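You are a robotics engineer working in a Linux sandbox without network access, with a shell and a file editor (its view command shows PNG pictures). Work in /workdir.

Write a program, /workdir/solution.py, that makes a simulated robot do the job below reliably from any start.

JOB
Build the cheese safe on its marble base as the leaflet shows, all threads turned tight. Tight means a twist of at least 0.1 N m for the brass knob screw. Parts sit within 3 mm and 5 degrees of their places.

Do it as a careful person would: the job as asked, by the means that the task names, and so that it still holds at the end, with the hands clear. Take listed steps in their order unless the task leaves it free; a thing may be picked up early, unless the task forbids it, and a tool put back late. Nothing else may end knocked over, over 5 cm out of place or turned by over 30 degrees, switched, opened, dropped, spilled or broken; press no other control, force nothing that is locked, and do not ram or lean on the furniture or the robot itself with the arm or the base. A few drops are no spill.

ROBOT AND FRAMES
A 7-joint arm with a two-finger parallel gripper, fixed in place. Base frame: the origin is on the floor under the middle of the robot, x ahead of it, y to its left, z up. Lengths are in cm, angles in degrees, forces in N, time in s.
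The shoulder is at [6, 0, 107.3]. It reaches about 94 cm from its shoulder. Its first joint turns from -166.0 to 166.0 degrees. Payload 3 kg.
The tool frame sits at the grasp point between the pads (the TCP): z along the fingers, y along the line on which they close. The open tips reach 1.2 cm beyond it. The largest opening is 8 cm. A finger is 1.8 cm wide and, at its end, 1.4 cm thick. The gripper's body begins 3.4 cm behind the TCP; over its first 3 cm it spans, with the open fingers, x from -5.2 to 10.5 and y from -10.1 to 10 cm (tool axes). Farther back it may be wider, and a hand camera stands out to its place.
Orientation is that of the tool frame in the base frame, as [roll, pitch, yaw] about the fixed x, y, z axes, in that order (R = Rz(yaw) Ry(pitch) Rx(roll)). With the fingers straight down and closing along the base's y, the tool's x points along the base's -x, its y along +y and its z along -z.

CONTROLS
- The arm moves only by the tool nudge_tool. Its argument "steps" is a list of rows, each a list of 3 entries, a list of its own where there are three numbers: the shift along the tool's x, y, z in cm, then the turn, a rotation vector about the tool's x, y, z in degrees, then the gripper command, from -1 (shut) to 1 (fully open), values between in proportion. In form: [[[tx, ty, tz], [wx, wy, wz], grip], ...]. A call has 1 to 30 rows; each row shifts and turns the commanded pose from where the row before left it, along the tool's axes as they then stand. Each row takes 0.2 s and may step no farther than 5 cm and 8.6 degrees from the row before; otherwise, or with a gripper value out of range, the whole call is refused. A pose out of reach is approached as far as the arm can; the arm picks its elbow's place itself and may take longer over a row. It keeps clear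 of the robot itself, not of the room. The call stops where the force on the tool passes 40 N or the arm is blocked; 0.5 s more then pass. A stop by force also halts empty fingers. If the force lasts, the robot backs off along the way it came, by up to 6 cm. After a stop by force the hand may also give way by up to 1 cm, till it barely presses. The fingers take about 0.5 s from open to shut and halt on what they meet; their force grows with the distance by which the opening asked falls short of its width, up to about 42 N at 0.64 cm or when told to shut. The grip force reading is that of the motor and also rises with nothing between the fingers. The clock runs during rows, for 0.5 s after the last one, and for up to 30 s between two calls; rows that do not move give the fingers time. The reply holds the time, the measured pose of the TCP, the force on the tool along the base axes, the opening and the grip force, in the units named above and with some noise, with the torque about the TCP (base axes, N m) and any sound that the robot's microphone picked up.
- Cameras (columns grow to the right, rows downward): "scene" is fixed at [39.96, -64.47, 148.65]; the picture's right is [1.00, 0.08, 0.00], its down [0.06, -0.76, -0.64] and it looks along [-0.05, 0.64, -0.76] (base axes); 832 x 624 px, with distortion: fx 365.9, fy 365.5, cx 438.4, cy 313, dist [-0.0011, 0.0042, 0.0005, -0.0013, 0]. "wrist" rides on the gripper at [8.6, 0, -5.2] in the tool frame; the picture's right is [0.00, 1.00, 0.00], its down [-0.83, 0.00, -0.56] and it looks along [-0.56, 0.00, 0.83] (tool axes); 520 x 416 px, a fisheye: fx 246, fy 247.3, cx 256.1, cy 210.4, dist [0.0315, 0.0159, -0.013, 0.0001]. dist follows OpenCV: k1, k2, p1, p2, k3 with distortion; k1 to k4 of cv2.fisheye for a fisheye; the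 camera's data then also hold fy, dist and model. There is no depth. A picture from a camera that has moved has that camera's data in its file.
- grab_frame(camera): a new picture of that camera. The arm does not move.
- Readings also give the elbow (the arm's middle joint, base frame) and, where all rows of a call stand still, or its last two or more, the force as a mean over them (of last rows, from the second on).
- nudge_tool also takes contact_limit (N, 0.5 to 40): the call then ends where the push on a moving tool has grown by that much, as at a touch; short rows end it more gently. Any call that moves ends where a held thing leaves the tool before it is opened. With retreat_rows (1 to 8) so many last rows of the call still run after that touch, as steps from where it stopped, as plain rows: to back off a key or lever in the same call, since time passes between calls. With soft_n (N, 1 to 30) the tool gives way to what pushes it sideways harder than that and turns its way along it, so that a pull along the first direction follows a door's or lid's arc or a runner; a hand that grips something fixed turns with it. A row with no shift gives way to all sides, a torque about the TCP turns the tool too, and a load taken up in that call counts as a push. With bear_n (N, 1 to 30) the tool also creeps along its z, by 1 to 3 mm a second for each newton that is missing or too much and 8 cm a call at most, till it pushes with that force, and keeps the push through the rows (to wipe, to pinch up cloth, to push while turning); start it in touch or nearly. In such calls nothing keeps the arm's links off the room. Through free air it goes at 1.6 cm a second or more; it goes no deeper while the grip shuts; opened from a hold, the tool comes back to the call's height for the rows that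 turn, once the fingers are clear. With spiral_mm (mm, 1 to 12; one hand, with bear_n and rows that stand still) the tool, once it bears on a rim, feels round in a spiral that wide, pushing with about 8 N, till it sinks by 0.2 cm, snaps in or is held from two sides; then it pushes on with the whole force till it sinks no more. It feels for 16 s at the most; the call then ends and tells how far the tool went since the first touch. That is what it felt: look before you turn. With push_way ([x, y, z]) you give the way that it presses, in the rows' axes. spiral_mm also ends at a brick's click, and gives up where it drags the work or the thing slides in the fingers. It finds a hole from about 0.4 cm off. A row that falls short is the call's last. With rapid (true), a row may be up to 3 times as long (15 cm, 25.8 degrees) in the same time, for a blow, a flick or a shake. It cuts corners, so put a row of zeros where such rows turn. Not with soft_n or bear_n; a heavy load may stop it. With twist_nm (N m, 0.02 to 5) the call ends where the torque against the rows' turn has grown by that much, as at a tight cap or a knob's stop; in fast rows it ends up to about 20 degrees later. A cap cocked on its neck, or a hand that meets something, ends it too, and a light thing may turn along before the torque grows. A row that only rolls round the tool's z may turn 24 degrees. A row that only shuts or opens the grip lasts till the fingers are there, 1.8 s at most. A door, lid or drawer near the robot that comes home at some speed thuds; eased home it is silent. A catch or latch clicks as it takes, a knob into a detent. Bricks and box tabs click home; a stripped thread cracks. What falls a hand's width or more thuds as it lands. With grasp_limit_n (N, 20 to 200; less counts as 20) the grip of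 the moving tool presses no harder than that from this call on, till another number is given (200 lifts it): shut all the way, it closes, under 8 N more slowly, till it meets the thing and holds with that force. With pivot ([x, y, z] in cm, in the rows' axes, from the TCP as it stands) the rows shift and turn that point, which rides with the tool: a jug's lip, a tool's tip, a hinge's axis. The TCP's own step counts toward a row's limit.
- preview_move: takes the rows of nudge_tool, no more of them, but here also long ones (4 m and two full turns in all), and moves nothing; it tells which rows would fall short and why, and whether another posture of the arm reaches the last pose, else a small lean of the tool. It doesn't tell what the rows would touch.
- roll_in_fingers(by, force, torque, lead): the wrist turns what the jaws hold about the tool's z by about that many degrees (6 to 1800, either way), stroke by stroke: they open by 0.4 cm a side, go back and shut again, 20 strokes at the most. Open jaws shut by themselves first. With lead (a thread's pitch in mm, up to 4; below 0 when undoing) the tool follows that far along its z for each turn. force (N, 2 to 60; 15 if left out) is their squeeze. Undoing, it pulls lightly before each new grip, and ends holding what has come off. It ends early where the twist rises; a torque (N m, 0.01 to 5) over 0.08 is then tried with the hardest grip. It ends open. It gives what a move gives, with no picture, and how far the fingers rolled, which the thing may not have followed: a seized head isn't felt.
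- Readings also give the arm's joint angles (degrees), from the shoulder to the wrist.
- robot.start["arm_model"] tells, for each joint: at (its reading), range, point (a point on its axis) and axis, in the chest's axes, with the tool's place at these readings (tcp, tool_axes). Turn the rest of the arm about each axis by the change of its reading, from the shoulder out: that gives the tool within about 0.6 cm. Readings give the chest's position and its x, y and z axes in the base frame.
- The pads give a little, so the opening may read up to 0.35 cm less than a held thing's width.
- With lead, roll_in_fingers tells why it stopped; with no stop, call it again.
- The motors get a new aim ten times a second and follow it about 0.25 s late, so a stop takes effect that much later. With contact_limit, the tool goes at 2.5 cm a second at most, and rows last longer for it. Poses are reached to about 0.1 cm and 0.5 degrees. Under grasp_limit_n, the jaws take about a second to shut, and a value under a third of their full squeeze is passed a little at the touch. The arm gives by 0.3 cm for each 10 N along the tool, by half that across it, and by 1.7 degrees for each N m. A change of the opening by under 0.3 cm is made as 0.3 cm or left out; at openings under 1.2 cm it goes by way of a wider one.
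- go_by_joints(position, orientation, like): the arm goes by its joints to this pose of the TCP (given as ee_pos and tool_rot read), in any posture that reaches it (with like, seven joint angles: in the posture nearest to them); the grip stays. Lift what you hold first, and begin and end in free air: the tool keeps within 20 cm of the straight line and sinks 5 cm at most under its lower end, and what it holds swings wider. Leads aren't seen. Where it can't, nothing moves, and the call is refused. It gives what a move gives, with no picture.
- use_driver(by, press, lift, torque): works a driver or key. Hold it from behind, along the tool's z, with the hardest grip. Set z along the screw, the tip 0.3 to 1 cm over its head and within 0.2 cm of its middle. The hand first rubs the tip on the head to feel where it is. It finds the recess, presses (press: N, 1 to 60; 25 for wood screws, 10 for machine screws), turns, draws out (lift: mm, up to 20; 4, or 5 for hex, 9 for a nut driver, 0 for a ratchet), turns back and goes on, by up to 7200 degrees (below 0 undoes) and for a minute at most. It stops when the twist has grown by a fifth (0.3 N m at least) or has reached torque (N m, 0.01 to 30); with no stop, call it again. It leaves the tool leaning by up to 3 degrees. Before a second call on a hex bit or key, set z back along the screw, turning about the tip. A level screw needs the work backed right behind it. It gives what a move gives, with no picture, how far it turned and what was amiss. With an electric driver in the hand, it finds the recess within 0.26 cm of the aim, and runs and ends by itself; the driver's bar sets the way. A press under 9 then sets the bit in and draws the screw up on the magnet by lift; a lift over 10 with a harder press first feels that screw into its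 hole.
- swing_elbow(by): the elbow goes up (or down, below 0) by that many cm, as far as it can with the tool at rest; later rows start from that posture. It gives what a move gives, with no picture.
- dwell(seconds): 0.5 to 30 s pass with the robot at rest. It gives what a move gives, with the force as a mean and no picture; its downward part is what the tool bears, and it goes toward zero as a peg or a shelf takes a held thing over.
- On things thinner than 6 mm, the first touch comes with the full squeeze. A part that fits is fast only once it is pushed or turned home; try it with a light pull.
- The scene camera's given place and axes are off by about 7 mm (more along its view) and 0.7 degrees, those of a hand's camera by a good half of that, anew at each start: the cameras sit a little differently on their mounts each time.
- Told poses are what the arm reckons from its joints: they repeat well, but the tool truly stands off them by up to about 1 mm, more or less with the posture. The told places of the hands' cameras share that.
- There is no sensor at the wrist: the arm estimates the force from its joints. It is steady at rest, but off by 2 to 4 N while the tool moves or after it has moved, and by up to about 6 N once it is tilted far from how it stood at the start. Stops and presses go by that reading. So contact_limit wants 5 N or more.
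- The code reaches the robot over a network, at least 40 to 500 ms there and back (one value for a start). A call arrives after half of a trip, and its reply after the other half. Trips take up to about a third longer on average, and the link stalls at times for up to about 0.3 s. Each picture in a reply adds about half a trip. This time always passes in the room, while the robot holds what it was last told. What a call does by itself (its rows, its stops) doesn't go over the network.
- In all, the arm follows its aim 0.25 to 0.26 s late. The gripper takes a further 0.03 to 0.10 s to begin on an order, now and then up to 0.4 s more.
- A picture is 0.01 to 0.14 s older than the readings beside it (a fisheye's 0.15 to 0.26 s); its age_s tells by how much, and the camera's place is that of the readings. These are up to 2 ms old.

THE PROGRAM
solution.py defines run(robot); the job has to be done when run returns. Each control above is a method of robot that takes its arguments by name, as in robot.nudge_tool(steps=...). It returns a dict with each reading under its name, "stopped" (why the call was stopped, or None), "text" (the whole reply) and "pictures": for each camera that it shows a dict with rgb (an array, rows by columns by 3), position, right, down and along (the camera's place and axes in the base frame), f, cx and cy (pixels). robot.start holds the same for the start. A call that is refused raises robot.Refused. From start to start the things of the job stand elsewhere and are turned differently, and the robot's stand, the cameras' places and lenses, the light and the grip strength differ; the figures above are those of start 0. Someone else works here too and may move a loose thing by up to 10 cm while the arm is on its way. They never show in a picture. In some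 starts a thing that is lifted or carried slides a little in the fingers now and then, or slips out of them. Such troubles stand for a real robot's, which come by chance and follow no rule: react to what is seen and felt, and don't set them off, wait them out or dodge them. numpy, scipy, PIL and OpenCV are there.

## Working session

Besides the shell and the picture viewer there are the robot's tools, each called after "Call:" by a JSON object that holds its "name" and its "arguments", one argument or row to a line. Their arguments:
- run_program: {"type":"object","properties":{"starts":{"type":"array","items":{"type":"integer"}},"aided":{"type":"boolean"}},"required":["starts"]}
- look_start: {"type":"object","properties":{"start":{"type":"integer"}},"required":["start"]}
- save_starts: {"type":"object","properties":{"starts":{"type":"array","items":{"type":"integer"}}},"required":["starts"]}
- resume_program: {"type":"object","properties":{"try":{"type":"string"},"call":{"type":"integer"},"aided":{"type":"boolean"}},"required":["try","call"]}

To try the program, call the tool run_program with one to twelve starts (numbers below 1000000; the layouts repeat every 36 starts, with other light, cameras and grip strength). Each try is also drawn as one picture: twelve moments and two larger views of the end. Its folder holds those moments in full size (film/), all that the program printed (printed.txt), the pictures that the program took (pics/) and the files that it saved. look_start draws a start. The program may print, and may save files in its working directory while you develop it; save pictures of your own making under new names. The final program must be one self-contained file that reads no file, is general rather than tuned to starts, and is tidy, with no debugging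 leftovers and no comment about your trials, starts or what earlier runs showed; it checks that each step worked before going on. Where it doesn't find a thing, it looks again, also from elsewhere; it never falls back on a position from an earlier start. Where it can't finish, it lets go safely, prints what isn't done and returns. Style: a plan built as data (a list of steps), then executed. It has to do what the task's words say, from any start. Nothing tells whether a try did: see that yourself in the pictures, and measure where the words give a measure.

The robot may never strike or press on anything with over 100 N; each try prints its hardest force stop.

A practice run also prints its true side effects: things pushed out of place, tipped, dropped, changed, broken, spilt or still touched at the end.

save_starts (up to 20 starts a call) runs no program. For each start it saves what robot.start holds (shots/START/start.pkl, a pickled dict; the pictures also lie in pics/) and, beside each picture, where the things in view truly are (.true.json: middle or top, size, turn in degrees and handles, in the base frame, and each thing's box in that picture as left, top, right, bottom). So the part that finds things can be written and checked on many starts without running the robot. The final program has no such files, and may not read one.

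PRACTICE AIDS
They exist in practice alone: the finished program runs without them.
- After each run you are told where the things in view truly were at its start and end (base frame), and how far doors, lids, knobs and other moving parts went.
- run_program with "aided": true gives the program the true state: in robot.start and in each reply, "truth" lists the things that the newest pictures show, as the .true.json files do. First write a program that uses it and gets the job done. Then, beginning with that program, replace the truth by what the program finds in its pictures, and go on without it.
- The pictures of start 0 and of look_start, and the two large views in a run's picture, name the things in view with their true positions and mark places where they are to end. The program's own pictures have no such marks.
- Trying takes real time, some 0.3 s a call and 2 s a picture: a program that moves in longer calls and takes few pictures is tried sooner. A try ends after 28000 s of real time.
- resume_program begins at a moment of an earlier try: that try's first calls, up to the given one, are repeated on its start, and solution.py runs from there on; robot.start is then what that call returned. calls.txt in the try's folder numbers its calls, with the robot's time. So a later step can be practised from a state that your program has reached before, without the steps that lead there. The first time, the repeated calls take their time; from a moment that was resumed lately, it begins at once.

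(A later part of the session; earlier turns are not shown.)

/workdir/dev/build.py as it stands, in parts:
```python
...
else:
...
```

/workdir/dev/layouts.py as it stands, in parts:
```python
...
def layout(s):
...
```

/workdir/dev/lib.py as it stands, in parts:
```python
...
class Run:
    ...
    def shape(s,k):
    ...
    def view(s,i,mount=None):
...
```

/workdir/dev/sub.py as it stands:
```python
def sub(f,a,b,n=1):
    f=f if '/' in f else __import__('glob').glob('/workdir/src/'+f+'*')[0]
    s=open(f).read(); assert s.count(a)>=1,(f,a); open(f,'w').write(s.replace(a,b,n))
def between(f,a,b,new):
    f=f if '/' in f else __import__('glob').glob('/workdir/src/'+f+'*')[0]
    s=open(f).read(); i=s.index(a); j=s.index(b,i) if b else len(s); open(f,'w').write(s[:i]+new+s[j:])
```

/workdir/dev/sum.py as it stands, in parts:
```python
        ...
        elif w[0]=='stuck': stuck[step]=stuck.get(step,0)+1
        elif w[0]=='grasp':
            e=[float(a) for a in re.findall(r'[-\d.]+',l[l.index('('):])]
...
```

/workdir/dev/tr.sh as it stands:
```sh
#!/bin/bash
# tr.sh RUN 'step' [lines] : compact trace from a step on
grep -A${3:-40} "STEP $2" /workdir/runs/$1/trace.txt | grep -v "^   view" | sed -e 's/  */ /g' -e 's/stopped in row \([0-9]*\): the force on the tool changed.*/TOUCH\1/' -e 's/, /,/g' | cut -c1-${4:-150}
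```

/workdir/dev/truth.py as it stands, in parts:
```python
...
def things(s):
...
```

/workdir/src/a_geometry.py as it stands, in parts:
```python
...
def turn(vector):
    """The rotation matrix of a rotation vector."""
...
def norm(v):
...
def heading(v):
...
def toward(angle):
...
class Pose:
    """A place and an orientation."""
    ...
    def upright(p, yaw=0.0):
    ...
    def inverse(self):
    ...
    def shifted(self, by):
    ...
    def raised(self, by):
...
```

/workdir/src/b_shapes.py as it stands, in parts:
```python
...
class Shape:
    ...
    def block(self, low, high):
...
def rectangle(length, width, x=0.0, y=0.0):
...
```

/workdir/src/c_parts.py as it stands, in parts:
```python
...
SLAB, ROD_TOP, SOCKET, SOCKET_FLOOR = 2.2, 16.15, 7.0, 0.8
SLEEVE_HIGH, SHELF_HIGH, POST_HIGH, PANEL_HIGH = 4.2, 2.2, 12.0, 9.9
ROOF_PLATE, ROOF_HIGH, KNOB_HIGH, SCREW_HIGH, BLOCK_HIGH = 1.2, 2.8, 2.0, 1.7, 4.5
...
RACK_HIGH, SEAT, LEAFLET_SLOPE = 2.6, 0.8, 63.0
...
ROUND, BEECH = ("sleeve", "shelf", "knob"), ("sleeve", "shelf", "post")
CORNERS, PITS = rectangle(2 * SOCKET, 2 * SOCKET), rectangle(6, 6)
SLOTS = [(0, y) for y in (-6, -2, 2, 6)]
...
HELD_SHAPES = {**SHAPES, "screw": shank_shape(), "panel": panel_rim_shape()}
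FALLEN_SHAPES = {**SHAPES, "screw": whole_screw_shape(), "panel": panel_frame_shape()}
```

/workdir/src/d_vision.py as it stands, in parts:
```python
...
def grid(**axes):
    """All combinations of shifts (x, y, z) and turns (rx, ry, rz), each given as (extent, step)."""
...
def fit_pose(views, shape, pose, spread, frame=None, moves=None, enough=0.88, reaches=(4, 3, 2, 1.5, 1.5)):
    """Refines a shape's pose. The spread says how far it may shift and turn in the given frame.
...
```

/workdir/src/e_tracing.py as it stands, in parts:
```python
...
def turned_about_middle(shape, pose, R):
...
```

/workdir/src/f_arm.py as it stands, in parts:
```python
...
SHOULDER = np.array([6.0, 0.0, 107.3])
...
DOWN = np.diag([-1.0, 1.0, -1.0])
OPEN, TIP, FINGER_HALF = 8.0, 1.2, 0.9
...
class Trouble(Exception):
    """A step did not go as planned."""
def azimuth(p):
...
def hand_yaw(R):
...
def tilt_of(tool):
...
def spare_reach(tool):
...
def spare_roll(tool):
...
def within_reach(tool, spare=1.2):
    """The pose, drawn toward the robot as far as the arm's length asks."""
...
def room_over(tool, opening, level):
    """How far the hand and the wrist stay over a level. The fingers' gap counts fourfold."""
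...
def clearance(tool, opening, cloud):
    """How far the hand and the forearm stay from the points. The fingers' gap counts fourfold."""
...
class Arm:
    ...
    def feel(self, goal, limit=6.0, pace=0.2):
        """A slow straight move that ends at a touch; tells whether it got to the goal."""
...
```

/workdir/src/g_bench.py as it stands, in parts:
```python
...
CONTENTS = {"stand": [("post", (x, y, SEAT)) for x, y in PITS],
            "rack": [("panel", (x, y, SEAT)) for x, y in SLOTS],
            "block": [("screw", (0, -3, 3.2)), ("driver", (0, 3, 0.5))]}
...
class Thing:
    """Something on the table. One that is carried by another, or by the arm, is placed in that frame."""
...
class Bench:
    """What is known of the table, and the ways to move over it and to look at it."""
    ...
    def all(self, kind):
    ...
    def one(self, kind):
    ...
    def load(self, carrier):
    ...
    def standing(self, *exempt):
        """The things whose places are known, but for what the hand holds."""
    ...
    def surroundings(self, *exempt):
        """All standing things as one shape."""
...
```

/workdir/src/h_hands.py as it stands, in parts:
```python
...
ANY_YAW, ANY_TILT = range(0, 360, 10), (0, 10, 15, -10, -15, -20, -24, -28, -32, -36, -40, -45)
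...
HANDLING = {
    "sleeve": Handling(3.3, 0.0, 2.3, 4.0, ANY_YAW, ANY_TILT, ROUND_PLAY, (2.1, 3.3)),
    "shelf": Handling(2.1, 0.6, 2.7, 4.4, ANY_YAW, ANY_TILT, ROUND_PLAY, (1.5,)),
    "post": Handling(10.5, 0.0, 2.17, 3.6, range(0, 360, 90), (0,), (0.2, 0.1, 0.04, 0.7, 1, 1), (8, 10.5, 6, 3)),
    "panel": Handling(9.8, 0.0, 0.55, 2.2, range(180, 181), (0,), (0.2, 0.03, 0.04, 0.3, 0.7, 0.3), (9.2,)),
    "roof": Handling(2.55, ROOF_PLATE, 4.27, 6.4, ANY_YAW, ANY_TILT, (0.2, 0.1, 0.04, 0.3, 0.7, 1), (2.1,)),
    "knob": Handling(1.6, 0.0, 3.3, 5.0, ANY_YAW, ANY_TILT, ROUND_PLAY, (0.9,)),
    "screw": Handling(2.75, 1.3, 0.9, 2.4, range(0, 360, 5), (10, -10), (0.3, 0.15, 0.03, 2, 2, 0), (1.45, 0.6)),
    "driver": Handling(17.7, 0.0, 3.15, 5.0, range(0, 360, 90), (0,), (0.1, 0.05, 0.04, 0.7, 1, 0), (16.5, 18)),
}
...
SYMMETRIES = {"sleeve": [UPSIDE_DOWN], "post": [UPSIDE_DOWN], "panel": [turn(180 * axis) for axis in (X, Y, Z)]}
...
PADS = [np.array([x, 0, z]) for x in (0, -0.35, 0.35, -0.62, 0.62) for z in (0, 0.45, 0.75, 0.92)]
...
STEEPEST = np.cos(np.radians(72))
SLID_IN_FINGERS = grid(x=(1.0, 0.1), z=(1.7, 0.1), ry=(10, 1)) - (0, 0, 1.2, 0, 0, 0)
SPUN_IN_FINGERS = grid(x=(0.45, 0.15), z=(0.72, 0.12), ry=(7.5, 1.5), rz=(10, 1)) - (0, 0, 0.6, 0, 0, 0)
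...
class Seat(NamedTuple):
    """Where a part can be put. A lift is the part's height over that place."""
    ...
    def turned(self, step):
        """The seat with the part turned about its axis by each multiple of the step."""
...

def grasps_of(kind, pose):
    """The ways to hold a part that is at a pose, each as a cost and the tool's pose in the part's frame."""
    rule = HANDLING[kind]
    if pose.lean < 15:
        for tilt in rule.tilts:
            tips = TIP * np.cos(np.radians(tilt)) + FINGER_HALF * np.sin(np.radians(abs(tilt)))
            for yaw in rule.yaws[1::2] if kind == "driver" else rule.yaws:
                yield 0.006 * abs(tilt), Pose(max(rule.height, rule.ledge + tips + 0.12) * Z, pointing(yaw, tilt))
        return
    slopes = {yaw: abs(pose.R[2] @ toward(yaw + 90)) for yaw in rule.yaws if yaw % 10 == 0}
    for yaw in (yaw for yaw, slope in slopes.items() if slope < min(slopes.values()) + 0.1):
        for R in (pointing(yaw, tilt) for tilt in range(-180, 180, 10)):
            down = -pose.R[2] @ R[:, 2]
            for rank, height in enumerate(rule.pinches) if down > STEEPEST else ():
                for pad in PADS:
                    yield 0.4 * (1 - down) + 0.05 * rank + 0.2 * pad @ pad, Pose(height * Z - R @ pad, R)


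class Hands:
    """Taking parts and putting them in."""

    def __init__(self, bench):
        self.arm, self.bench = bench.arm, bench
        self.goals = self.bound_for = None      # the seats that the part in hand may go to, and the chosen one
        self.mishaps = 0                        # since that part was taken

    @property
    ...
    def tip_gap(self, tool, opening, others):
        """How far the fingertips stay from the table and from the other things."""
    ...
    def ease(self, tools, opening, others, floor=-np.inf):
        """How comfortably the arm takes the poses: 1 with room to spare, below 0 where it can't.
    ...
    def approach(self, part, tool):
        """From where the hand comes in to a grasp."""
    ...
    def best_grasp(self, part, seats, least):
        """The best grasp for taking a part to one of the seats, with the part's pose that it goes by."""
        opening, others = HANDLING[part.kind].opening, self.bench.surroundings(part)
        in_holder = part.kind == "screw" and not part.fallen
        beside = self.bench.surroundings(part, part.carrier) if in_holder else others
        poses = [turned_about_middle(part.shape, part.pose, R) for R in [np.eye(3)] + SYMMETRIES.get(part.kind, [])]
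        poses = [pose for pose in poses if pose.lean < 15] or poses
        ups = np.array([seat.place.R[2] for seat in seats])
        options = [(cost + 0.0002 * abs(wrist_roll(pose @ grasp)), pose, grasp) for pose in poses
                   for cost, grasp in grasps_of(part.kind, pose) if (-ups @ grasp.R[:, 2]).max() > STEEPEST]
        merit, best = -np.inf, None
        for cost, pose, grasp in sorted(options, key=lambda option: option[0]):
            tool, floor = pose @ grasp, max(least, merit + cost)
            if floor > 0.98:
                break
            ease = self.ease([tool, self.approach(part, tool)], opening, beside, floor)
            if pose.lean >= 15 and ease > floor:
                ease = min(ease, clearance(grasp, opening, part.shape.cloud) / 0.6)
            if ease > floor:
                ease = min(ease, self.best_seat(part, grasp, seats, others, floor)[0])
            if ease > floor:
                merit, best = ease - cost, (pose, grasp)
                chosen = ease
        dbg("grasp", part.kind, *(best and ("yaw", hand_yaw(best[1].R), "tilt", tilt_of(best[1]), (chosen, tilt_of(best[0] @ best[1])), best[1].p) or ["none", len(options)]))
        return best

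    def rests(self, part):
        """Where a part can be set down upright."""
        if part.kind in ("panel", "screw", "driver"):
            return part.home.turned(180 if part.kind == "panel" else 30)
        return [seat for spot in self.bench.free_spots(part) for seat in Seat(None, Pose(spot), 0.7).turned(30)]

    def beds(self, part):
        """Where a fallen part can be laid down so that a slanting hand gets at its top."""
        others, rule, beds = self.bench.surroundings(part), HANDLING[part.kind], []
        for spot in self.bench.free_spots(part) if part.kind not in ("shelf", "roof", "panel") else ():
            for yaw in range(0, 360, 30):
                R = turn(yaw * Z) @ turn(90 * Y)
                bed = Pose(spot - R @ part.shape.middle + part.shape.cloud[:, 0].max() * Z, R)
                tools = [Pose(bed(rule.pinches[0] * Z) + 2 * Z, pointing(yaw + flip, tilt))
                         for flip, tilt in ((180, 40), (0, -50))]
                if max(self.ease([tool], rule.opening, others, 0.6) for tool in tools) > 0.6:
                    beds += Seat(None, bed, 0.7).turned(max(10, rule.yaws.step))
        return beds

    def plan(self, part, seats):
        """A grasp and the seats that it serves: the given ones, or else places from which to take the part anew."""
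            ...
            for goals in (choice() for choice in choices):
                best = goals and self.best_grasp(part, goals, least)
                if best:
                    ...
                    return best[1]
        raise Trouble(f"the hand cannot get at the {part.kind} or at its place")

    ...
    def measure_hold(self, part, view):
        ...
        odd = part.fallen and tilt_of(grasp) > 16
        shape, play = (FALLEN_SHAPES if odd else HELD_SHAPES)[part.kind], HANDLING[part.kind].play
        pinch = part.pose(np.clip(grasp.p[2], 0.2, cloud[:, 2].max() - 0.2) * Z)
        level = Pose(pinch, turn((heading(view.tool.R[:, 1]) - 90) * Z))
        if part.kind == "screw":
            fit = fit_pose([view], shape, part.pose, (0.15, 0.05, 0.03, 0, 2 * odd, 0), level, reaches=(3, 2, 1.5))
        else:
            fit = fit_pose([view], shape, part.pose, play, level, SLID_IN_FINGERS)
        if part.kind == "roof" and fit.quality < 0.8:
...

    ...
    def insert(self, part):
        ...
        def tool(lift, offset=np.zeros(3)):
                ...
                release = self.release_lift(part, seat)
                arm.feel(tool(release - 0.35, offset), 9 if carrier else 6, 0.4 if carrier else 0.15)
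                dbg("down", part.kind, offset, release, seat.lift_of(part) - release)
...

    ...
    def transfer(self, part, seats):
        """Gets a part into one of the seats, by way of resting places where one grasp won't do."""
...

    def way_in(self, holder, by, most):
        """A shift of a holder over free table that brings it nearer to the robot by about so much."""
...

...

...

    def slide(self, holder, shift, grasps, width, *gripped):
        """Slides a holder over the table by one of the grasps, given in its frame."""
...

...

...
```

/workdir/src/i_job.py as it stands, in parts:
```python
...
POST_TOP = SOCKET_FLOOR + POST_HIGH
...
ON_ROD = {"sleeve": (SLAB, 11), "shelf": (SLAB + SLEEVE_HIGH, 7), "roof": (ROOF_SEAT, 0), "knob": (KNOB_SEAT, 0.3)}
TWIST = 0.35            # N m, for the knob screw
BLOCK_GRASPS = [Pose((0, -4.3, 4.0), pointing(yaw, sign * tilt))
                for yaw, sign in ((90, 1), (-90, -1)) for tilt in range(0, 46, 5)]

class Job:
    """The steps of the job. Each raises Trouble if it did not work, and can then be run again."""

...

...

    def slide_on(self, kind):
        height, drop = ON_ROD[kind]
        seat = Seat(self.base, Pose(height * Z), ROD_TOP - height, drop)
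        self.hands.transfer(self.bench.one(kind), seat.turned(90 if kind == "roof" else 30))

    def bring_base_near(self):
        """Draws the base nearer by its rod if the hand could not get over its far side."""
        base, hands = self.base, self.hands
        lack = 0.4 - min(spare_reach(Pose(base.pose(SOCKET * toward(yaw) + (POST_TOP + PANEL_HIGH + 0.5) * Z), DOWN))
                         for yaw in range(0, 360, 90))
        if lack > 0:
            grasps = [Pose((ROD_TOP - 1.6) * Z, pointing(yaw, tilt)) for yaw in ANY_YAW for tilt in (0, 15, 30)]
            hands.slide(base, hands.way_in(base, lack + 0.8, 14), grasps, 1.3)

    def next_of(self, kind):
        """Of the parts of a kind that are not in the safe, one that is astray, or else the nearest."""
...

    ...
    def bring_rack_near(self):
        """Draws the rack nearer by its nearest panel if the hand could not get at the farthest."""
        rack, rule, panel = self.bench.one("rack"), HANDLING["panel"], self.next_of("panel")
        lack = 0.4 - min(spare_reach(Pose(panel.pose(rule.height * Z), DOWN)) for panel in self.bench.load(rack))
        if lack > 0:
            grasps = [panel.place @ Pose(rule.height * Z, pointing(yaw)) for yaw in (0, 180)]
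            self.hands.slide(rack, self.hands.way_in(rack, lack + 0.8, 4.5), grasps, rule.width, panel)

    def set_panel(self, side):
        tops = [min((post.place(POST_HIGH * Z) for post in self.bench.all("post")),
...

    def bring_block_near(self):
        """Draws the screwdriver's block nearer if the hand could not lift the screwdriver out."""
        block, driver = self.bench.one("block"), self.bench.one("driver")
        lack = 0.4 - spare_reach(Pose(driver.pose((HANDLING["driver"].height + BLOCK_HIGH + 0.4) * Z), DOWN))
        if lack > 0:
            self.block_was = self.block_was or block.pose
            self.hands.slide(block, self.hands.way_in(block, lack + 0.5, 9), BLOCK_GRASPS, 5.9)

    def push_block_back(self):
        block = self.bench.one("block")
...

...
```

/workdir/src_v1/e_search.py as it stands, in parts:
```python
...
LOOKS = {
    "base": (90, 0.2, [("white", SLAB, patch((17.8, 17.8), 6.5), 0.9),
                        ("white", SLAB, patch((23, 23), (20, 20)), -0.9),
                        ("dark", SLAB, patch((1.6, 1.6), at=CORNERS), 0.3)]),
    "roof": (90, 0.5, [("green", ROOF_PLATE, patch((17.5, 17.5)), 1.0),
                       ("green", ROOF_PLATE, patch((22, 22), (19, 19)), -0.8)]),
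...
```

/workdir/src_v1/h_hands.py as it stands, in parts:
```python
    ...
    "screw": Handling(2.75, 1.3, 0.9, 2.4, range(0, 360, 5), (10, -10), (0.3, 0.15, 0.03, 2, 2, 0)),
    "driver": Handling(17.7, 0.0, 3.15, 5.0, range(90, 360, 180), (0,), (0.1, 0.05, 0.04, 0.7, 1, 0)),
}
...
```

```bash
cd /workdir; python3 - <<'E'
exec(open('/workdir/dev/sub.py').read())
between('h_','def grasps_of','class Hands','''def poses_of(part):
    """Poses that describe a part equally well: upright ones if there are any, else with a level y axis if it is round."""
    poses = [turned_about_middle(part.shape, part.pose, R) for R in [np.eye(3)] + SYMMETRIES.get(part.kind, [])]
    if any(pose.lean < 15 for pose in poses) or part.kind not in ROUND + ("screw",):
        return [pose for pose in poses if pose.lean < 15] or poses
    return [pose @ Pose(R=turn((heading(pose.R[2]) + spin) * Z))
            for pose in poses for spin in ((0,) if pose.lean < 170 else (0, 30, 60))]


def grasps_of(kind, pose):
    """The ways to hold a part that is at a pose, each as a cost and the tool's pose in the part's frame."""
    rule = HANDLING[kind]
    if pose.lean < 15 or not rule.pinches:
        for tilt in rule.tilts:
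            tips = TIP * np.cos(np.radians(tilt)) + FINGER_HALF * np.sin(np.radians(abs(tilt)))
            for yaw in rule.yaws:
                yield 0.006 * abs(tilt), Pose(max(rule.height, rule.ledge + tips + 0.12) * Z, pointing(yaw, tilt))
        return
    for yaw in range(0, 360, 180 if kind == "panel" else 90):
        for R in (pointing(yaw, tilt) for tilt in range(-180, 180, 5)):
            _, slope, down = -pose.R[2] @ R
            for rank, height in enumerate(rule.pinches) if down > STEEPEST and abs(slope) < 0.72 else ():
                for pad in PADS:
                    yield 0.4 * (1 - down) + 0.05 * rank + 0.2 * pad @ pad, Pose(height * Z - R @ pad, R)


''')
sub('h_','''        poses = [turned_about_middle(part.shape, part.pose, R) for R in [np.eye(3)] + SYMMETRIES.get(part.kind, [])]
        poses = [pose for pose in poses if pose.lean < 15] or poses
        ups''','''        ups''')
sub('h_','for pose in poses\n                   for cost','for pose in poses_of(part)\n                   for cost')
sub('h_','if pose.lean >= 15 and ease > floor:','if pose.lean >= 15 and HANDLING[part.kind].pinches and ease > floor:')
sub('h_','ROUND_PLAY, (1.5,)),','ROUND_PLAY, ()),')
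sub('h_','(0.2, 0.1, 0.04, 0.3, 0.7, 1), (2.1,)),','(0.2, 0.1, 0.04, 0.3, 0.7, 1), ()),')
sub('h_','5.0, range(0, 360, 90), (0,)','5.0, range(90, 360, 180), (0,)')
sub('h_','.turned(max(10, rule.yaws.step))','.turned(90)')
sub('h_','if part.kind not in ("shelf", "roof", "panel") else ()','if rule.pinches and part.kind != "panel" else ()')
sub('h_','SLID_IN_FINGERS = grid(x=(1.0, 0.1), z=(1.7, 0.1), ry=(10, 1)) - (0, 0, 1.2, 0, 0, 0)','SLID_IN_FINGERS = grid(x=(1.0, 0.1), z=(2.0, 0.1), ry=(10, 1)) - (0, 0, 1.5, 0, 0, 0)')
sub('h_','''            fit = fit_pose([view], shape, part.pose, (0.15, 0.05, 0.03, 0, 2 * odd, 0), level, reaches=(3, 2, 1.5))
        else:
            fit = fit_pose([view], shape, part.pose, play, level, SLID_IN_FINGERS)''','''            fit = fit_pose([view], shape, part.pose, play, level, reaches=(3, 2, 1.5))
        else:
            overlap = part.pose(cloud)[:, 2].max() - view.tool.p[2] + 1.5
            fit = fit_pose([view], shape, part.pose, play, level, SLID_IN_FINGERS[SLID_IN_FINGERS[:, 2] > -overlap])''')
sub('h_','''        shape, play = (FALLEN_SHAPES if odd else HELD_SHAPES)[part.kind], HANDLING[part.kind].play
''','''        shape = (FALLEN_SHAPES if odd else HELD_SHAPES)[part.kind]
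        play = (0.15, 0.04, 0.15, 0.5, 2, 0) if odd else HANDLING[part.kind].play
''')
sub('h_','(0.3, 0.15, 0.03, 2, 2, 0), (1.45, 0.6)','(0.15, 0.05, 0.03, 0, 0, 0), (1.45, 0.6)')
E
python3 dev/build.py
```

```text
(no output)
```

Call:
{"name": "run_program", "arguments": {
  "starts": [2,11],
  "aided": true
}}

```text
start 2: the program ran to its end; ended at 1093 s after 427 calls; force stops 0; side effects: none; picture: runs/028_start2/film.png
truly, at the start (base frame, cm): marble base middle [46.0, 51.3, 82.1], turned -137.0 degrees; beech spacer sleeve middle [32.7, 32.9, 76.1], turned -39.0 degrees; round cheese shelf middle [20.6, 58.2, 75.1], turned -69.0 degrees; grooved post middle [5.0, 67.6, 80.8], turned -37.0 degrees; grooved post middle [9.8, 64.0, 80.8], turned -37.0 degrees; grooved post middle [13.4, 68.8, 80.8], turned -37.0 degrees; grooved post middle [8.7, 72.4, 80.8], turned -37.0 degrees; gauze panel middle [56.3, 32.6, 79.7], turned -43.0 degrees; gauze panel middle [59.0, 35.5, 79.7], turned -43.0 degrees; gauze panel middle [61.8, 38.4, 79.7], turned -43.0 degrees; gauze panel middle [64.5, 41.3, 79.7], turned -43.0 degrees; green safe roof middle [34.2, 72.3, 75.4], turned -46.0 degrees; white china knob middle [68.9, 49.1, 75.0], turned -135.0 degrees; panel holder middle [60.4, 37.0, 75.3], turned -43.0 degrees; cross screwdriver middle [74.9, 27.1, 84.8], turned -152.0 degrees; screwdriver holder middle [72.6, 25.6, 76.2], turned -58.0 degrees
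truly, at the end (base frame, cm): marble base middle [46.0, 51.3, 82.1], turned -137.0 degrees; beech spacer sleeve middle [46.0, 51.3, 78.3], turned -26.0 degrees; round cheese shelf middle [46.0, 51.4, 81.5], turned -91.0 degrees; grooved post middle [36.1, 51.7, 80.8], turned -47.0 degrees; grooved post middle [46.3, 61.2, 80.8], turned -137.0 degrees; grooved post middle [45.7, 41.4, 80.8], turned 44.0 degrees; grooved post middle [55.9, 51.0, 80.8], turned 134.0 degrees; gauze panel middle [41.2, 56.4, 81.1], turned 43.0 degrees; gauze panel middle [40.8, 46.6, 81.1], turned 133.0 degrees; gauze panel middle [50.9, 46.2, 81.1], turned 43.0 degrees; gauze panel middle [51.0, 56.1, 81.1], turned 133.0 degrees; green safe roof middle [46.0, 51.3, 87.6], turned -47.0 degrees; white china knob middle [46.0, 51.4, 90.0], turned 178.0 degrees; brass knob screw middle [46.0, 51.3, 90.5], turned -162.0 degrees; cross screwdriver middle [74.8, 27.1, 84.8], turned -155.0 degrees; screwdriver holder middle [72.6, 25.6, 76.2], turned -57.0 degrees
The cheese safe is built.

start 11: the program ran to its end; ended at 129 s after 55 calls; force stops 0; side effects: none; picture: runs/028_start11/film.png
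truly, at the start (base frame, cm): marble base middle [52.1, 52.4, 82.1], turned -50.0 degrees; beech spacer sleeve middle [72.9, 57.1, 76.1], turned -143.0 degrees; round cheese shelf middle [30.2, 55.0, 75.1], turned -46.0 degrees; grooved post middle [14.2, 65.5, 80.8], turned -49.0 degrees; grooved post middle [18.1, 61.0, 80.8], turned -49.0 degrees; grooved post middle [22.6, 64.9, 80.8], turned -49.0 degrees; grooved post middle [18.7, 69.4, 80.8], turned -49.0 degrees; gauze panel middle [60.9, 31.0, 79.7], turned -41.0 degrees; gauze panel middle [63.5, 34.0, 79.7], turned -41.0 degrees; gauze panel middle [66.1, 37.0, 79.7], turned -41.0 degrees; gauze panel middle [68.7, 40.0, 79.7], turned -41.0 degrees; green safe roof middle [35.0, 82.5, 75.4], turned 169.0 degrees; white china knob middle [65.0, 15.5, 75.0], turned 132.0 degrees; post holder middle [18.4, 65.2, 75.1], turned -49.0 degrees
truly, at the end (base frame, cm): marble base middle [52.1, 52.4, 82.1], turned -50.0 degrees; beech spacer sleeve middle [72.9, 57.1, 76.1], turned -143.0 degrees; round cheese shelf middle [30.2, 55.0, 75.1], turned -46.0 degrees; grooved post middle [14.2, 65.5, 80.8], turned -49.0 degrees; grooved post middle [18.1, 61.0, 80.8], turned -49.0 degrees; grooved post middle [22.6, 64.9, 80.8], turned -49.0 degrees; grooved post middle [18.7, 69.4, 80.8], turned -49.0 degrees; gauze panel middle [60.9, 31.0, 79.7], turned -41.0 degrees; gauze panel middle [63.5, 34.0, 79.7], turned -41.0 degrees; gauze panel middle [66.1, 37.0, 79.7], turned -41.0 degrees; gauze panel middle [68.7, 40.0, 79.7], turned -41.0 degrees; green safe roof middle [35.0, 82.5, 75.4], turned 169.0 degrees; white china knob middle [65.0, 15.5, 75.0], turned 132.0 degrees; brass knob screw middle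 [79.7, 28.2, 78.0], turned -53.0 degrees; panel holder middle [64.8, 35.5, 75.3], turned -41.0 degrees; leaflet middle [80.2, 73.3, 87.3], turned -37.0 degrees
slide the sleeve over the rod: the hand cannot get at the sleeve or at its place
slide the sleeve over the rod: the hand cannot get at the sleeve or at its place
slide the sleeve over the rod: the hand cannot get at the sleeve or at its place
slide the sleeve over the rod: the hand cannot get at the sleeve or at its place
slide the sleeve over the rod: the hand cannot get at the sleeve or at its place
Not done: slide the sleeve over the rod; slide the shelf over the rod; bring the base within reach; see how the posts are turned; set post 1; set post 2; set post 3; set post 4; measure the posts; bring the panels within reach; slide in panel 1; slide in panel 2; slide in panel 3; slide in panel 4; put on the roof; put on the knob; bring the screwdriver within reach; run the screw into the knob; tighten the screw; put the screwdriver back; push its block back.
```

```bash
cd /workdir; python3 dev/sum.py 028 -v; grep -E "^(find|grasp)" runs/028_start11/trace.txt; grep -h "^grasp" runs/023_start11/trace.txt; tail -1 runs/028_start2/trace.txt; cat src_v1/f_arm.py | sed -n 1,100p | grep -n -A28 "def lowest"
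```

```text
find base [(1.97, array([52.1 , 52.77, 73.56]))]
find roof [(1.89, array([35.  , 82.51, 74.03]))]
find rack [(1.42, array([64.82, 35.51, 74.03]))]
find block [(2.14, array([82.15, 30.03, 74.03]))]
find stand [(1.23, array([18.38, 65.18, 74.03])), (0.88, array([22.28, 60.63, 74.03]))]
find shelf [(1.77, array([30.25, 55.02, 74.03]))]
find leaflet [(2.19, array([74.62, 66.01, 74.03]))]
find knob [(1.72, array([65.01, 15.49, 74.03]))]
find sleeve [(1.47, array([72.96, 57.15, 74.03]))]
grasp sleeve none 432
grasp sleeve none 432
grasp sleeve none 432
grasp sleeve none 432
grasp sleeve none 432
grasp sleeve yaw -160.0 tilt 40.0 (0.72,)
grasp sleeve yaw -160.0 tilt 40.0 (0.74,)
grasp sleeve yaw -160.0 tilt 40.0 (0.74,)
END cpu 49
63:def lowest(tool, boxes=HAND_BOXES):
64-    """The height of the lowest corner of boxes that ride on the tool."""
65-    return tool.p[2] + (boxes * tool.R[2]).min(1).sum(1).min()
66-
67-
68-def clearance(tool, opening, cloud):
69-    """How far the hand and the forearm stay from the points."""
70-    cloud = cloud[np.abs(cloud[:, :2] - tool.p[:2]).max(1) < 35]
71-    if not len(cloud):
72-        return 20.0
73-    local, inner = tool.inverse()(cloud), opening / 2
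74-    fingers = [[(-half, a, low), (half, b, high)]
75-               for half, thick, low, high in ((FINGER_HALF, 1.4, -TIP, TIP), (1.1, 2.7, -3.4, -TIP))
76-               for a, b in ((inner, inner + thick), (-inner - thick, -inner))]
77-    beyond = [np.maximum(low - local, local - high) for low, high in np.concatenate([HAND_BOXES, fingers])]
78-    beyond.append(np.c_[np.hypot(local[:, 0], local[:, 1]) - 5.3, np.abs(local[:, 2] + 18.5) - 8.7])
79-    gaps = [(np.linalg.norm(np.maximum(b, 0), axis=1) + np.minimum(b.max(1), 0)).min() for b in beyond]
80-
81-    wrist = wrist_of(tool)
82-    span = min(norm(wrist - SHOULDER), UPPER_ARM + FOREARM)
83-    out = unit(wrist - SHOULDER)
84-    ahead = (span ** 2 + UPPER_ARM ** 2 - FOREARM ** 2) / (2 * span)
85-    elbow = SHOULDER + ahead * out + np.sqrt(max(UPPER_ARM ** 2 - ahead ** 2, 0)) * unit(Z - out[2] * out)
86-    fork = wrist + 7.5 * unit(np.cross(wrist - elbow, tool.R[:, 2]))
87-    for a, b in ((wrist, elbow), (fork, elbow), (wrist, fork)):
88-        share = np.clip((cloud - a) @ (b - a) / norm(b - a) ** 2, 0, 1)
89-        gaps.append(np.linalg.norm(cloud - a - share[:, None] * (b - a), axis=1).min() - 5.8)
90-    return min(gaps)
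91-Traceback (most recent call last):
  File "/workdir/dev/sum.py", line 13, in <module>
    e=[float(a) for a in re.findall(r'[-\d.]+',l[l.index('('):])]
                                                 ~~~~~~~^^^^^
ValueError: substring not found
```

```bash
cd /workdir; cat >> dev/lib.py <<'E'
class FakeArm:
    pose=aim=Pose([40,30,100],DOWN); width=opening=8.0
def world(run,name):
    """A Hands object with the world model of a run at a step"""
    R=Run(run); st=[s for s in R.rec['steps'] if s['name'].startswith(name)][-1]; arm=FakeArm(); arm.mount=Pose(*st['mount']); b=Bench(arm); b.table_z,b.table_tint,b.table_top=st['table']
    b.things=[Thing(k,Pose(*p)) for k,p,_ in st['things']]
    for t,(_,_,c) in zip(b.things,st['things']): t.carrier=None if c is None else arm if c<0 else b.things[c]
    return R,b,Hands(b)
def explain(h,tool,opening,others):
    gaps={}
    for t in h.bench.standing():
        c=clearance(tool,opening,t.pose(t.shape.cloud))
        if c<2: gaps[t.kind]=round(min(c,gaps.get(t.kind,9)),2)
    return 'reach %.2f room %.2f roll %.0f tip %.2f'%(spare_reach(tool),room_over(tool,opening,h.bench.table_z),spare_roll(tool),h.tip_gap(tool,opening,others)),{k:float(v) for k,v in gaps.items()}
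E
sed -i "s/        elif w\[0\]=='grasp':/        elif w[0]=='grasp' and 'none' not in l:/; s/e=\[float(a) for a in re.findall(r'\[-\\\\d.\]+',l\[l.index('('):\])\]/e=[float(a) for a in re.findall(r'[-\\\\d.]+',l[l.index('('):])][:1]/" dev/sum.py; python3 dev/sum.py 028 -v
python3 - <<'E'
exec(open('/workdir/dev/lib.py').read())
R,b,h=world('028_start11','slide the sleeve')
p=b.one('sleeve'); o=b.surroundings(p); az=azimuth(p.pose.p); print(az,p.pose.yaw)
for hh in (3.3,4.1):
  for yaw,tilt in ((az+180,-32),(az+180,-36),(az+180,-40),(az+180,-45),(az+160,-45),(az+200,-45),(az,30),(az,35)):
    tool=Pose(p.pose.p+hh*Z,pointing(yaw,tilt)); print(hh,round(yaw),tilt,explain(h,tool,4,o),explain(h,within_reach(h.approach(p,tool).raised(7)),4,o)[1])
E
```

```text
== 028_start11 last: take the hand away 54 stuck {}
    [slide the sleeve over the rod] grasp sleeve none 432
    [slide the sleeve over the rod] TROUBLE slide the sleeve over the rod the hand cannot get at the sleeve or at its place
    [slide the sleeve over the rod] grasp sleeve none 432
    [slide the sleeve over the rod] TROUBLE slide the sleeve over the rod the hand cannot get at the sleeve or at its place
    [slide the sleeve over the rod] grasp sleeve none 432
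    [slide the sleeve over the rod] TROUBLE slide the sleeve over the rod the hand cannot get at the sleeve or at its place
    [slide the sleeve over the rod] grasp sleeve none 432
    [slide the sleeve over the rod] TROUBLE slide the sleeve over the rod the hand cannot get at the sleeve or at its place
    [slide the sleeve over the rod] grasp sleeve none 432
    [slide the sleeve over the rod] TROUBLE slide the sleeve over the rod the hand cannot get at the sleeve or at its place
== 028_start2 last: take the hand away 426 stuck {'set post 1': 1, 'set post 3': 3}
    [slide the sleeve over the rod] down sleeve [0. 0. 0.] 8.0 -0.5
    [slide the shelf over the rod] MOVED shelf [20.6 58.2 75.1] -> [24.9 53.1 75.1] calls 65 66
    [slide the shelf over the rod] fit24 shelf q0.17 n104 [-0.46, -0.97, 0.0, 0.0, 0.0, 0.0]  T [-4.79 4.22 0.04] 68 tilt 0
    [slide the shelf over the rod] fit25 shelf q0.26 n104 [0.03, -1.18, -0.0, 0.0, 0.0, 4.5]  T [-4.3 4. 0.04] 72 tilt 0
    [slide the shelf over the rod] find again shelf
    [slide the shelf over the rod] find shelf [(1.76, array([24.9 , 53.16, 74.04]))]
    [see how the posts are turned] elbow 4.78
    [put on the roof] down roof [0. 0. 0.] 0 0.57
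    [put on the roof] fit130 held roof q0.95 n132 [-0.02, -0.02, 0.01, -0.24, 0.26, 4.74]  T [-0.05 -0.01 -0.03] 90 tilt 1
    [tighten the screw] driven 101.0 the twist has grown -0.03
40.47787926328646 0.0
3.3 220 -32 ('reach 0.24 room 4.31 roll 19 tip 1.81', {'base': -4.03, 'panel': 1.29}) {}
3.3 220 -36 ('reach 0.74 room 3.83 roll 16 tip 1.80', {'base': -4.04, 'panel': 0.31}) {}
3.3 220 -40 ('reach 1.10 room 3.34 roll 14 tip 1.80', {'base': -3.84, 'panel': -0.44}) {}
3.3 220 -45 ('reach 1.35 room 2.73 roll 11 tip 1.82', {'base': -3.37, 'panel': -0.96, 'sleeve': 1.99}) {'base': 1.79}
3.3 200 -45 ('reach 1.11 room 2.73 roll 31 tip 1.82', {'base': -2.39, 'panel': 0.7}) {'base': 1.39}
3.3 240 -45 ('reach 1.11 room 2.73 roll -9 tip 1.82', {'base': -0.97, 'panel': -1.85}) {}
3.3 40 30 ('reach -0.06 room 2.21 roll 110 tip 1.81', {'base': -3.8, 'rack': 1.84, 'panel': 1.83}) {}
3.3 40 35 ('reach 0.62 room 1.21 roll 107 tip 1.80', {'base': -3.99, 'rack': 1.41, 'panel': 0.54}) {}
4.1 220 -32 ('reach 0.42 room 5.11 roll 19 tip 2.61', {'base': -3.84, 'panel': 1.92}) {}
4.1 220 -36 ('reach 0.94 room 4.63 roll 16 tip 2.60', {'base': -3.99, 'panel': 0.89}) {}
4.1 220 -40 ('reach 1.32 room 4.14 roll 14 tip 2.60', {'base': -3.79, 'panel': 0.02}) {}
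4.1 220 -45 ('reach 1.59 room 3.53 roll 11 tip 2.62', {'base': -3.32, 'panel': -0.73}) {}
4.1 200 -45 ('reach 1.34 room 3.53 roll 31 tip 2.62', {'base': -2.3, 'panel': 1.08}) {'base': 1.62}
4.1 240 -45 ('reach 1.34 room 3.53 roll -9 tip 2.62', {'base': -0.67, 'panel': -1.37}) {}
4.1 40 30 ('reach 0.11 room 3.01 roll 110 tip 2.61', {'base': -3.39}) {}
4.1 40 35 ('reach 0.82 room 2.01 roll 107 tip 2.60', {'base': -4.05, 'rack': 1.74, 'panel': 1.13}) {}
```

```bash
cd /workdir; cat dev/sv.py; cat > dev/t_plan.py <<'E'
__name__='x'
exec(open('/workdir/dev/layouts.py').read())
import time
LOG=[]
def dbg(*a): LOG.append(a)
def bench_of(s):
    T=layout(s); b=Bench(FakeArm()); b.table_z=74.; 
    for k in LOOKS:
        if k in T: p=Pose.upright([*T[k][0].p[:2],74],T[k][0].yaw)
        elif k=='stand' and len(T.get('post',[]))==4: p=Pose.upright([*np.mean([q.p[:2] for q in T['post']],0),74],T['post'][0].yaw)
        elif k=='rack' and len(T.get('panel',[]))==4: p=Pose.upright([*np.mean([q.p[:2] for q in T['panel']],0),74],T['panel'][0].yaw)
        elif k=='block' and 'driver' in T:
            d=T['driver'][0].p; p=Pose.upright([*d[:2],74],azimuth(d)-90)@Pose([0,-3,0])
        else: continue
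        if k=='leaflet': p=p@Pose([0,-9.3,0])
        if k=='block' and norm(p((0,3,0))-SHOULDER)<norm(p((0,-3,0))-SHOULDER): p=p@Pose(R=turn(180*Z))
        t=Thing(k,p); b.things+=[t]+[Thing(q,Pose(at),t) for q,at in CONTENTS.get(k,[])]
    return b
if len(sys.argv)>1:
  for s in eval(sys.argv[1]):
    b=bench_of(s); h=Hands(b); out=[]; t0=time.time()
    if not b.all('base'): print(s,'no base'); continue
    base=b.one('base')
    def go(part,seats):
        LOG.clear(); r=h.best_grasp(part,seats,-3); e=LOG[-1]
        if not r: out.append(f'{part.kind} NONE')
        elif e[6][0]<.5 or e[5]>16: out.append(f'{part.kind} e{e[6][0]:.2f} t{e[5]:.0f}')
        part.place,part.carrier=seats[0].place,base
    for k in ('sleeve','shelf','post','panel','roof','knob','screw'):
        if not b.all(k): out.append('?'+k[:3]); continue
        if k in ON_ROD: z,d=ON_ROD[k]; go(b.one(k),Seat(base,Pose(z*Z),ROD_TOP-z,d).turned(90 if k=='roof' else 30))
        elif k=='screw': go(b.one(k),Seat(base,Pose(16.1*Z),.9,.4).turned(30))
        else:
            for i,p in enumerate(sorted(b.all(k),key=lambda p:norm(p.pose.p-SHOULDER))):
                x,y=CORNERS[i]
                if k=='post': go(p,[Seat(base,Pose.upright((x,y,.8),heading((-x,-y))-45),1.4)])
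                else: go(p,Seat(base,Pose.upright(7*toward(90*i+90)+2.2*Z,90*i),10.6,3).turned(180))
    print(s,'; '.join(out),'(%.0fs)'%(time.time()-t0),flush=True)
E
(python3 dev/t_plan.py "range(0,18)" > /tmp/a.txt & python3 dev/t_plan.py "range(18,36)" > /tmp/b.txt; wait); cat /tmp/a.txt /tmp/b.txt; dev/tr.sh 023_start11 "slide the sleeve" 30
```

```text
exec(open('/workdir/dev/lib.py').read())
NAMES={'marble base':'base','beech spacer sleeve':'sleeve','round cheese shelf':'shelf','grooved post':'post','gauze panel':'panel','green safe roof':'roof','white china knob':'knob','brass knob screw':'screw','post holder':'stand','panel holder':'rack','screwdriver holder':'block','cross screwdriver':'driver','leaflet':'leaflet'}
STARTS=[29,11,19,10,4,7,17,1,2,3,5,6]
def survey_of(s):
    start,out=pickle.load(open(f'/workdir/runs/020_start{s}/survey.pkl','rb'))
    mount=tool_of(start).inverse()@told_camera(start['pictures']['wrist']); V=[]; T={}
    for pic,p,rot,truth,clock in out:
        V.append(View(pic,Pose(p,told_camera(pic).R@mount.R.T),8,mount))
        for t in truth:
            if t['name'] in NAMES: T[NAMES[t['name']]]=Pose.upright([*t['centre'][:2],t['foot_top_z'][0]],t['yaw'])
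    return V,T
0 ?scr (1s)
1 screw e0.38 t10 (1s)
2 screw e0.36 t10 (1s)
3 roof e0.89 t40; screw e0.38 t10 (2s)
4 panel e-0.92 t0; roof e0.98 t40; ?scr (1s)
5 roof e1.00 t20; screw e0.38 t10 (1s)
6 ?scr (1s)
7 panel e-1.39 t0; roof e0.99 t40; screw e0.36 t10 (1s)
8 ?scr (1s)
9 ?scr (1s)
10 panel e0.34 t0; panel e-2.65 t0; ?scr (1s)
11 sleeve e-0.57 t28; roof e0.99 t40; ?scr (1s)
12 ?scr (1s)
13 ?scr (1s)
14 screw e0.36 t10 (1s)
15 ?scr (1s)
16 ?scr (1s)
17 panel e-0.09 t0; ?scr (1s)
18 screw e0.38 t10 (2s)
19 screw e0.38 t10 (1s)
20 screw e0.36 t10 (1s)
21 ?scr (1s)
22 ?scr (1s)
23 roof e0.99 t24; ?scr (1s)
24 roof e1.00 t20; screw e0.36 t10 (2s)
25 ?scr (0s)
26 roof e1.00 t20; ?scr (1s)
27 ?scr (1s)
28 screw e0.36 t10 (1s)
29 post NONE; post NONE; panel NONE; panel e0.35 t0; panel e0.31 t0; roof e0.60 t45; ?scr (1s)
30 screw e0.36 t10 (2s)
31 screw e0.36 t10 (1s)
32 screw e0.36 t10 (1s)
33 roof e0.98 t36; screw e0.36 t10 (1s)
34 ?scr (1s)
35 ?scr (0s)
STEP slide the sleeve over the rod call 41 cpu 32
 . 42 119.1 [52.13,52.35,94.35] [179.9,-0.1,38.8] [0.98,-1.01,0.85] 6.0 
grasp sleeve yaw -160.0 tilt 40.0 (0.72,)
 . 43 126.2 [70.16,56.1,98.69] [-179.7,-39.8,19.7] [1.91,-0.63,2.09] 6.0 
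 fit 18 sleeve [18] q1.00 n48 [-0.03 -0.01 0. 0. 0. 0. ] | [72.91 57.09 74.02] 0.0 T [ 0.01 -0.01 -0.03] 143 tilt 0
 . 45 134.5 [70.1,56.17,81.52] [-179.7,-39.8,19.7] [1.55,1.36,3.05] 6.0 
 fit 19 sleeve [19] q0.69 n48 [-0.06 -0.02 -0. 0. 0. 0. ] | [72.85 57.07 74.02] 0.0 T [-0.05 -0.03 -0.03] 143 tilt 0
 . 47 136.1 [70.1,56.17,81.53] [-179.7,-39.8,19.7] [1.63,1.49,3.1] 4.0 
 . 48 137.5 [70.1,56.17,81.53] [-179.7,-39.8,19.7] [1.63,1.49,3.09] 4.0 
 . 49 139.5 [71.98,56.59,79.31] [-179.8,-39.7,19.8] [0.3,-0.7,2.0] 4.0 stopped in row 4: the arm was blocked; the commanded pose is now the measured o
TROUBLE slide the sleeve over the rod the arm was stopped (stopped in row 4: the arm was blocked; the commanded pose is now the measured one)
 . 50 142.1 [72.07,56.53,82.4] [-179.8,-39.8,19.7] [2.06,-0.34,1.86] 4.0 the forearm leant on something,up to 7 N stops so far: 1
 . 51 149.9 [71.93,56.56,98.88] [-179.7,-39.8,19.7] [1.27,-0.25,2.6] 4.0 the forearm leant on something,up to 6 N stops so far: 1
 . 52 151.3 [71.93,56.56,98.88] [-179.7,-39.8,19.7] [1.22,-0.46,2.69] 6.0 stops so far: 1
grasp sleeve yaw -160.0 tilt 40.0 (0.74,)
 . 53 155.9 [70.06,56.05,98.79] [-180.0,-40.1,19.9] [1.51,-0.38,3.52] 6.0 stops so far: 1
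 fit 20 sleeve [20] q1.00 n48 [0.04 0. 0. 0. 0. 0. ] | [72.89 57.07 74.02] 0.0 T [-0.01 -0.03 -0.03] 143 tilt 0
 . 55 164.2 [70.11,56.05,81.67] [-180.0,-40.1,19.9] [1.81,-0.23,2.45] 6.0 stops so far: 1
 fit 21 sleeve [21] q0.73 n48 [-0.03 0.01 0. 0. 0. 0. ] | [72.87 57.08 74.02] 0.0 T [-0.03 -0.02 -0.03] 143 tilt 0
 . 57 165.9 [70.12,56.04,81.67] [-180.0,-40.1,19.9] [1.87,-0.24,2.48] 4.0 stops so far: 1
 . 58 167.3 [70.12,56.04,81.67] [-180.0,-40.1,19.9] [1.87,-0.23,2.48] 4.0 stops so far: 1
 . 59 169.5 [72.32,56.76,79.05] [-180.0,-40.0,19.9] [2.4,0.3,3.2] 4.0 stopped in row 5: the arm was blocked (forearm on something outside); the comman
TROUBLE slide the sleeve over the rod the arm was stopped (stopped in row 5: the arm was blocked (forearm on something outside); the commanded pose is
 . 60 172.1 [72.39,56.73,82.0] [-180.0,-40.1,19.9] [1.43,-1.28,0.95] 4.0 the forearm leant on something,up to 5 N stops so far: 2
 . 61 180.0 [72.32,56.81,98.64] [-180.0,-40.1,19.9] [1.76,-0.11,0.39] 4.0 stops so far: 2
 . 62 181.4 [72.32,56.81,98.64] [-180.0,-40.1,19.9] [1.8,-0.1,0.37] 6.0 stops so far: 2
grasp sleeve yaw -160.0 tilt 40.0 (0.74,)
```

```bash
cd /workdir; python3 - <<'E'
exec(open('/workdir/dev/sub.py').read())
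between('h_','    def way_in','    def slide(','''    def make_way(self, holder, lack, most, *hold):
        """If lack() is above zero, slides a holder over free table, by so much at the most, to where it is not."""
        bench, was = self.bench, holder.pose
        if lack() <= 0:
            return
        cloud, half = bench.surroundings(holder, *bench.load(holder)).cloud, holder.shape.cloud[:, :2].max(0)

        def merit(shift):
            beyond = [np.abs(was.shifted(share * shift).inverse()(cloud)[:, :2]) - half for share in (0.3, 0.65, 1)]
            corners = was.shifted(shift)([(x, y, 0) for x, y in rectangle(*2 * half)])
            room = min(1.5, min(map(bench.from_edge, corners)) + 1, *(b.max(1).min() for b in beyond))
            if room < 0:
                return -np.inf
            holder.pose = was.shifted(shift)
            return room - 0.1 * norm(shift) - 3 * max(lack() + 0.5, 0)

        shift = max([np.zeros(3)] + [length * toward(angle) for length in np.linspace(most / 9, most, 9)
                                     for angle in range(0, 360, 15)], key=merit)
        dbg("make way", holder.kind, shift, merit(shift), lack())
        holder.pose = was
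        if not shift.any():
            raise Trouble(f"there is no room to slide the {holder.kind}")
        self.slide(holder, shift, *hold)

''')
sub('h_','''        """The best grasp for taking a part to one of the seats, with the part's pose that it goes by."""''','''        """The best way to take a part to one of the seats: its ease, the part's pose and the grasp from that pose."""''')
sub('h_','merit, best = -np.inf, None','merit, best = -np.inf, (least, None, None)')
between('h_','                merit, best = ease - cost, (pose, grasp)','    def rests','''                merit, best = ease - cost, (ease, pose, grasp)
        return best

''')
between('h_','                best = goals and self.best_grasp','        raise Trouble(f"the hand cannot','''                _, pose, grasp = self.best_grasp(part, goals, least) if goals else (least, None, None)
                if grasp:
                    dbg("grasp", part.kind, "yaw", hand_yaw(grasp.R), "tilt", tilt_of(grasp), (_, tilt_of(pose @ grasp), pose.lean), grasp.p, "to", goals[0].carrier and goals[0].carrier.kind, goals[0].place.lean)
                    part.pose, self.goals = pose, goals
                    return grasp
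''')
sub('h_','arm.feel(tool(release - 0.35, offset), 9','arm.feel(tool(release if release > 0.05 else -0.35, offset), 9')
between('i_','    def slide_on','    def next_of','''    def slide_on(self, kind):
        """Puts a part over the rod; first slides the base aside if the rod is in the arm's way to it."""
        hands, part, (height, drop) = self.hands, self.bench.one(kind), ON_ROD[kind]
        seats = Seat(self.base, Pose(height * Z), ROD_TOP - height, drop).turned(90 if kind == "roof" else 30)
        if kind != "knob" and not (part.carrier or part.lost or part.fallen):
            hands.make_way(self.base, lambda: 0.1 - hands.best_grasp(part, seats, -1)[0], 12, ROD_GRASPS, 1.3)
        hands.transfer(part, seats)

    def bring_base_near(self):
        """Draws the base nearer by its rod if the hand could not get over its far side."""
        over = [SOCKET * toward(yaw) + (POST_TOP + PANEL_HIGH + 0.5) * Z for yaw in range(0, 360, 90)]
        self.hands.make_way(self.base, lambda: lack_of_reach(self.base.pose(over)), 14, ROD_GRASPS, 1.3)

''')
between('i_','        rack, rule, panel = ','    def set_panel','''        rack, rule, panel = self.bench.one("rack"), HANDLING["panel"], self.next_of("panel")
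        tops = [(x, y, RACK_HIGH + rule.height + 0.9) for x, y in SLOTS]
        grasps = [panel.place @ Pose(rule.height * Z, pointing(yaw)) for yaw in (0, 180)]
        self.hands.make_way(rack, lambda: lack_of_reach(rack.pose(tops)), 4.5, grasps, rule.width, panel)

''')
between('i_','        block, driver = self.bench.one("block")','    def push_block_back','''        block, driver = self.bench.one("block"), self.bench.one("driver")
        lifted, was = [(HANDLING["driver"].height + BLOCK_HIGH + 0.4) * Z], block.pose
        if lack_of_reach(driver.pose(lifted)) > 0:
            self.block_was = self.block_was or was
            self.hands.make_way(block, lambda: lack_of_reach(driver.pose(lifted)), 9, BLOCK_GRASPS, 5.9)

''')
sub('i_','''BLOCK_GRASPS = ''','''ROD_GRASPS = [Pose((ROD_TOP - 1.6) * Z, pointing(yaw, tilt)) for yaw in ANY_YAW for tilt in (0, 15, 30)]
BLOCK_GRASPS = ''')
sub('i_','''class Job:''','''def lack_of_reach(points):
    """By how much the farthest of the points is too far for a hand that points straight down."""
    return 0.4 - min(spare_reach(Pose(point, DOWN)) for point in points)


class Job:''')
sub('/workdir/dev/t_plan.py','''r=h.best_grasp(part,seats,-3); e=LOG[-1]
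        if not r: out.append(f'{part.kind} NONE')
        elif e[6][0]<.5 or e[5]>16: out.append(f'{part.kind} e{e[6][0]:.2f} t{e[5]:.0f}')''','''e,_,g=h.best_grasp(part,seats,-3)
        if not g: out.append(f'{part.kind} NONE')
        elif e<.33 or tilt_of(g)>16: out.append(f'{part.kind} e{e:.2f} t{tilt_of(g):.0f}')''')
E
python3 - <<'E'
exec(open('/workdir/dev/lib.py').read())
import time
def dbg(*a): print(*a)
def job_of(run,name):
    R,b,h=world(run,name); j=Job.__new__(Job); j.bench,j.hands,j.arm,j.base,j.block_was=b,h,b.arm,b.one('base'),None
    def slide(holder,shift,grasps,width,*gr):
        o=b.surroundings(holder,*gr); op=min(8,width+2)
        e=[(min(h.ease([holder.pose@g],op,o),spare_reach((holder.pose@g).shifted(shift))),g) for g in grasps]
        e,g=max(e,key=lambda x:x[0]-.004*tilt_of(x[1])); print('  slide ease',e,tilt_of(g),explain(h,holder.pose@g,op,o)); holder.pose=holder.pose.shifted(shift)
    h.slide=slide; h.transfer=lambda p,s:(print('  transfer',p.kind,h.best_grasp(p,s,-1)[0]),setattr(p,'place',s[0].place),setattr(p,'carrier',s[0].carrier))
    return j
for run in ('028_start11','023_start29','023_start10','023_start7'):
    t=time.time(); j=job_of(run,'slide the sleeve'); print(run)
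    j.slide_on('sleeve'); j.slide_on('shelf'); j.bring_base_near(); j.bring_rack_near(); j.bring_block_near(); print(time.time()-t)
E
```

```text
028_start11
make way base [0. 4. 0.] 0.8611304524590682 -0.420376817486356
  slide ease 1.0 0.0 ('reach 10.88 room 17.95 roll 110 tip 10.75', {'base': 1.8})
  transfer sleeve 0.520376817486356
  transfer shelf 0.9997995829112308
make way base [-1.556  0.     0.   ] 1.3444444444444446 -0.7695912917957969
  slide ease 1.0 0.0 ('reach 7.83 room 17.95 roll 108 tip 4.75', {'base': 1.8})
make way block [-5.196 -3.     0.   ] 0.8999999999999999 -0.7039290996443753
  slide ease -0.46616409127450825 0.0 ('reach 2.45 room 7.40 roll 136 tip 2.80', {'panel': -0.7, 'driver': 0.5})
51.358511209487915
023_start29
  transfer sleeve 0.9980280283050802
  transfer shelf 0.9552798880134317
make way base [-6.736 -3.889  0.   ] -0.41087725209665416 -0.4835266464027427
  slide ease 1.0 0.0 ('reach 1.48 room 17.95 roll 119 tip 4.75', {'base': 1.8})
1.8501486778259277
023_start10
  transfer sleeve 0.9978616190654866
  transfer shelf 0.9998616190654865
make way rack [-2.828 -2.828  0.   ] -1.2098683009519733 -0.21680442287433832
  slide ease 1.0 0.0 ('reach 8.25 room 14.00 roll 104 tip 1.03', {})
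0.3611941337585449
023_start7
  transfer sleeve 0.9974924187404681
  transfer shelf 0.9974924187404681
make way rack [-1.5   -2.598  0.   ] 1.2 -0.5960493081196517
  slide ease 1.0 0.0 ('reach 10.20 room 14.00 roll 117 tip 1.02', {})
make way block [-1.932 -0.518  0.   ] 1.3 -1.1436865812358747
  slide ease -0.637296555890947 15.000000000000002 ('reach 11.31 room 5.92 roll 133 tip 0.46', {'rack': 1.96, 'panel': -0.96})
0.6795527935028076
```

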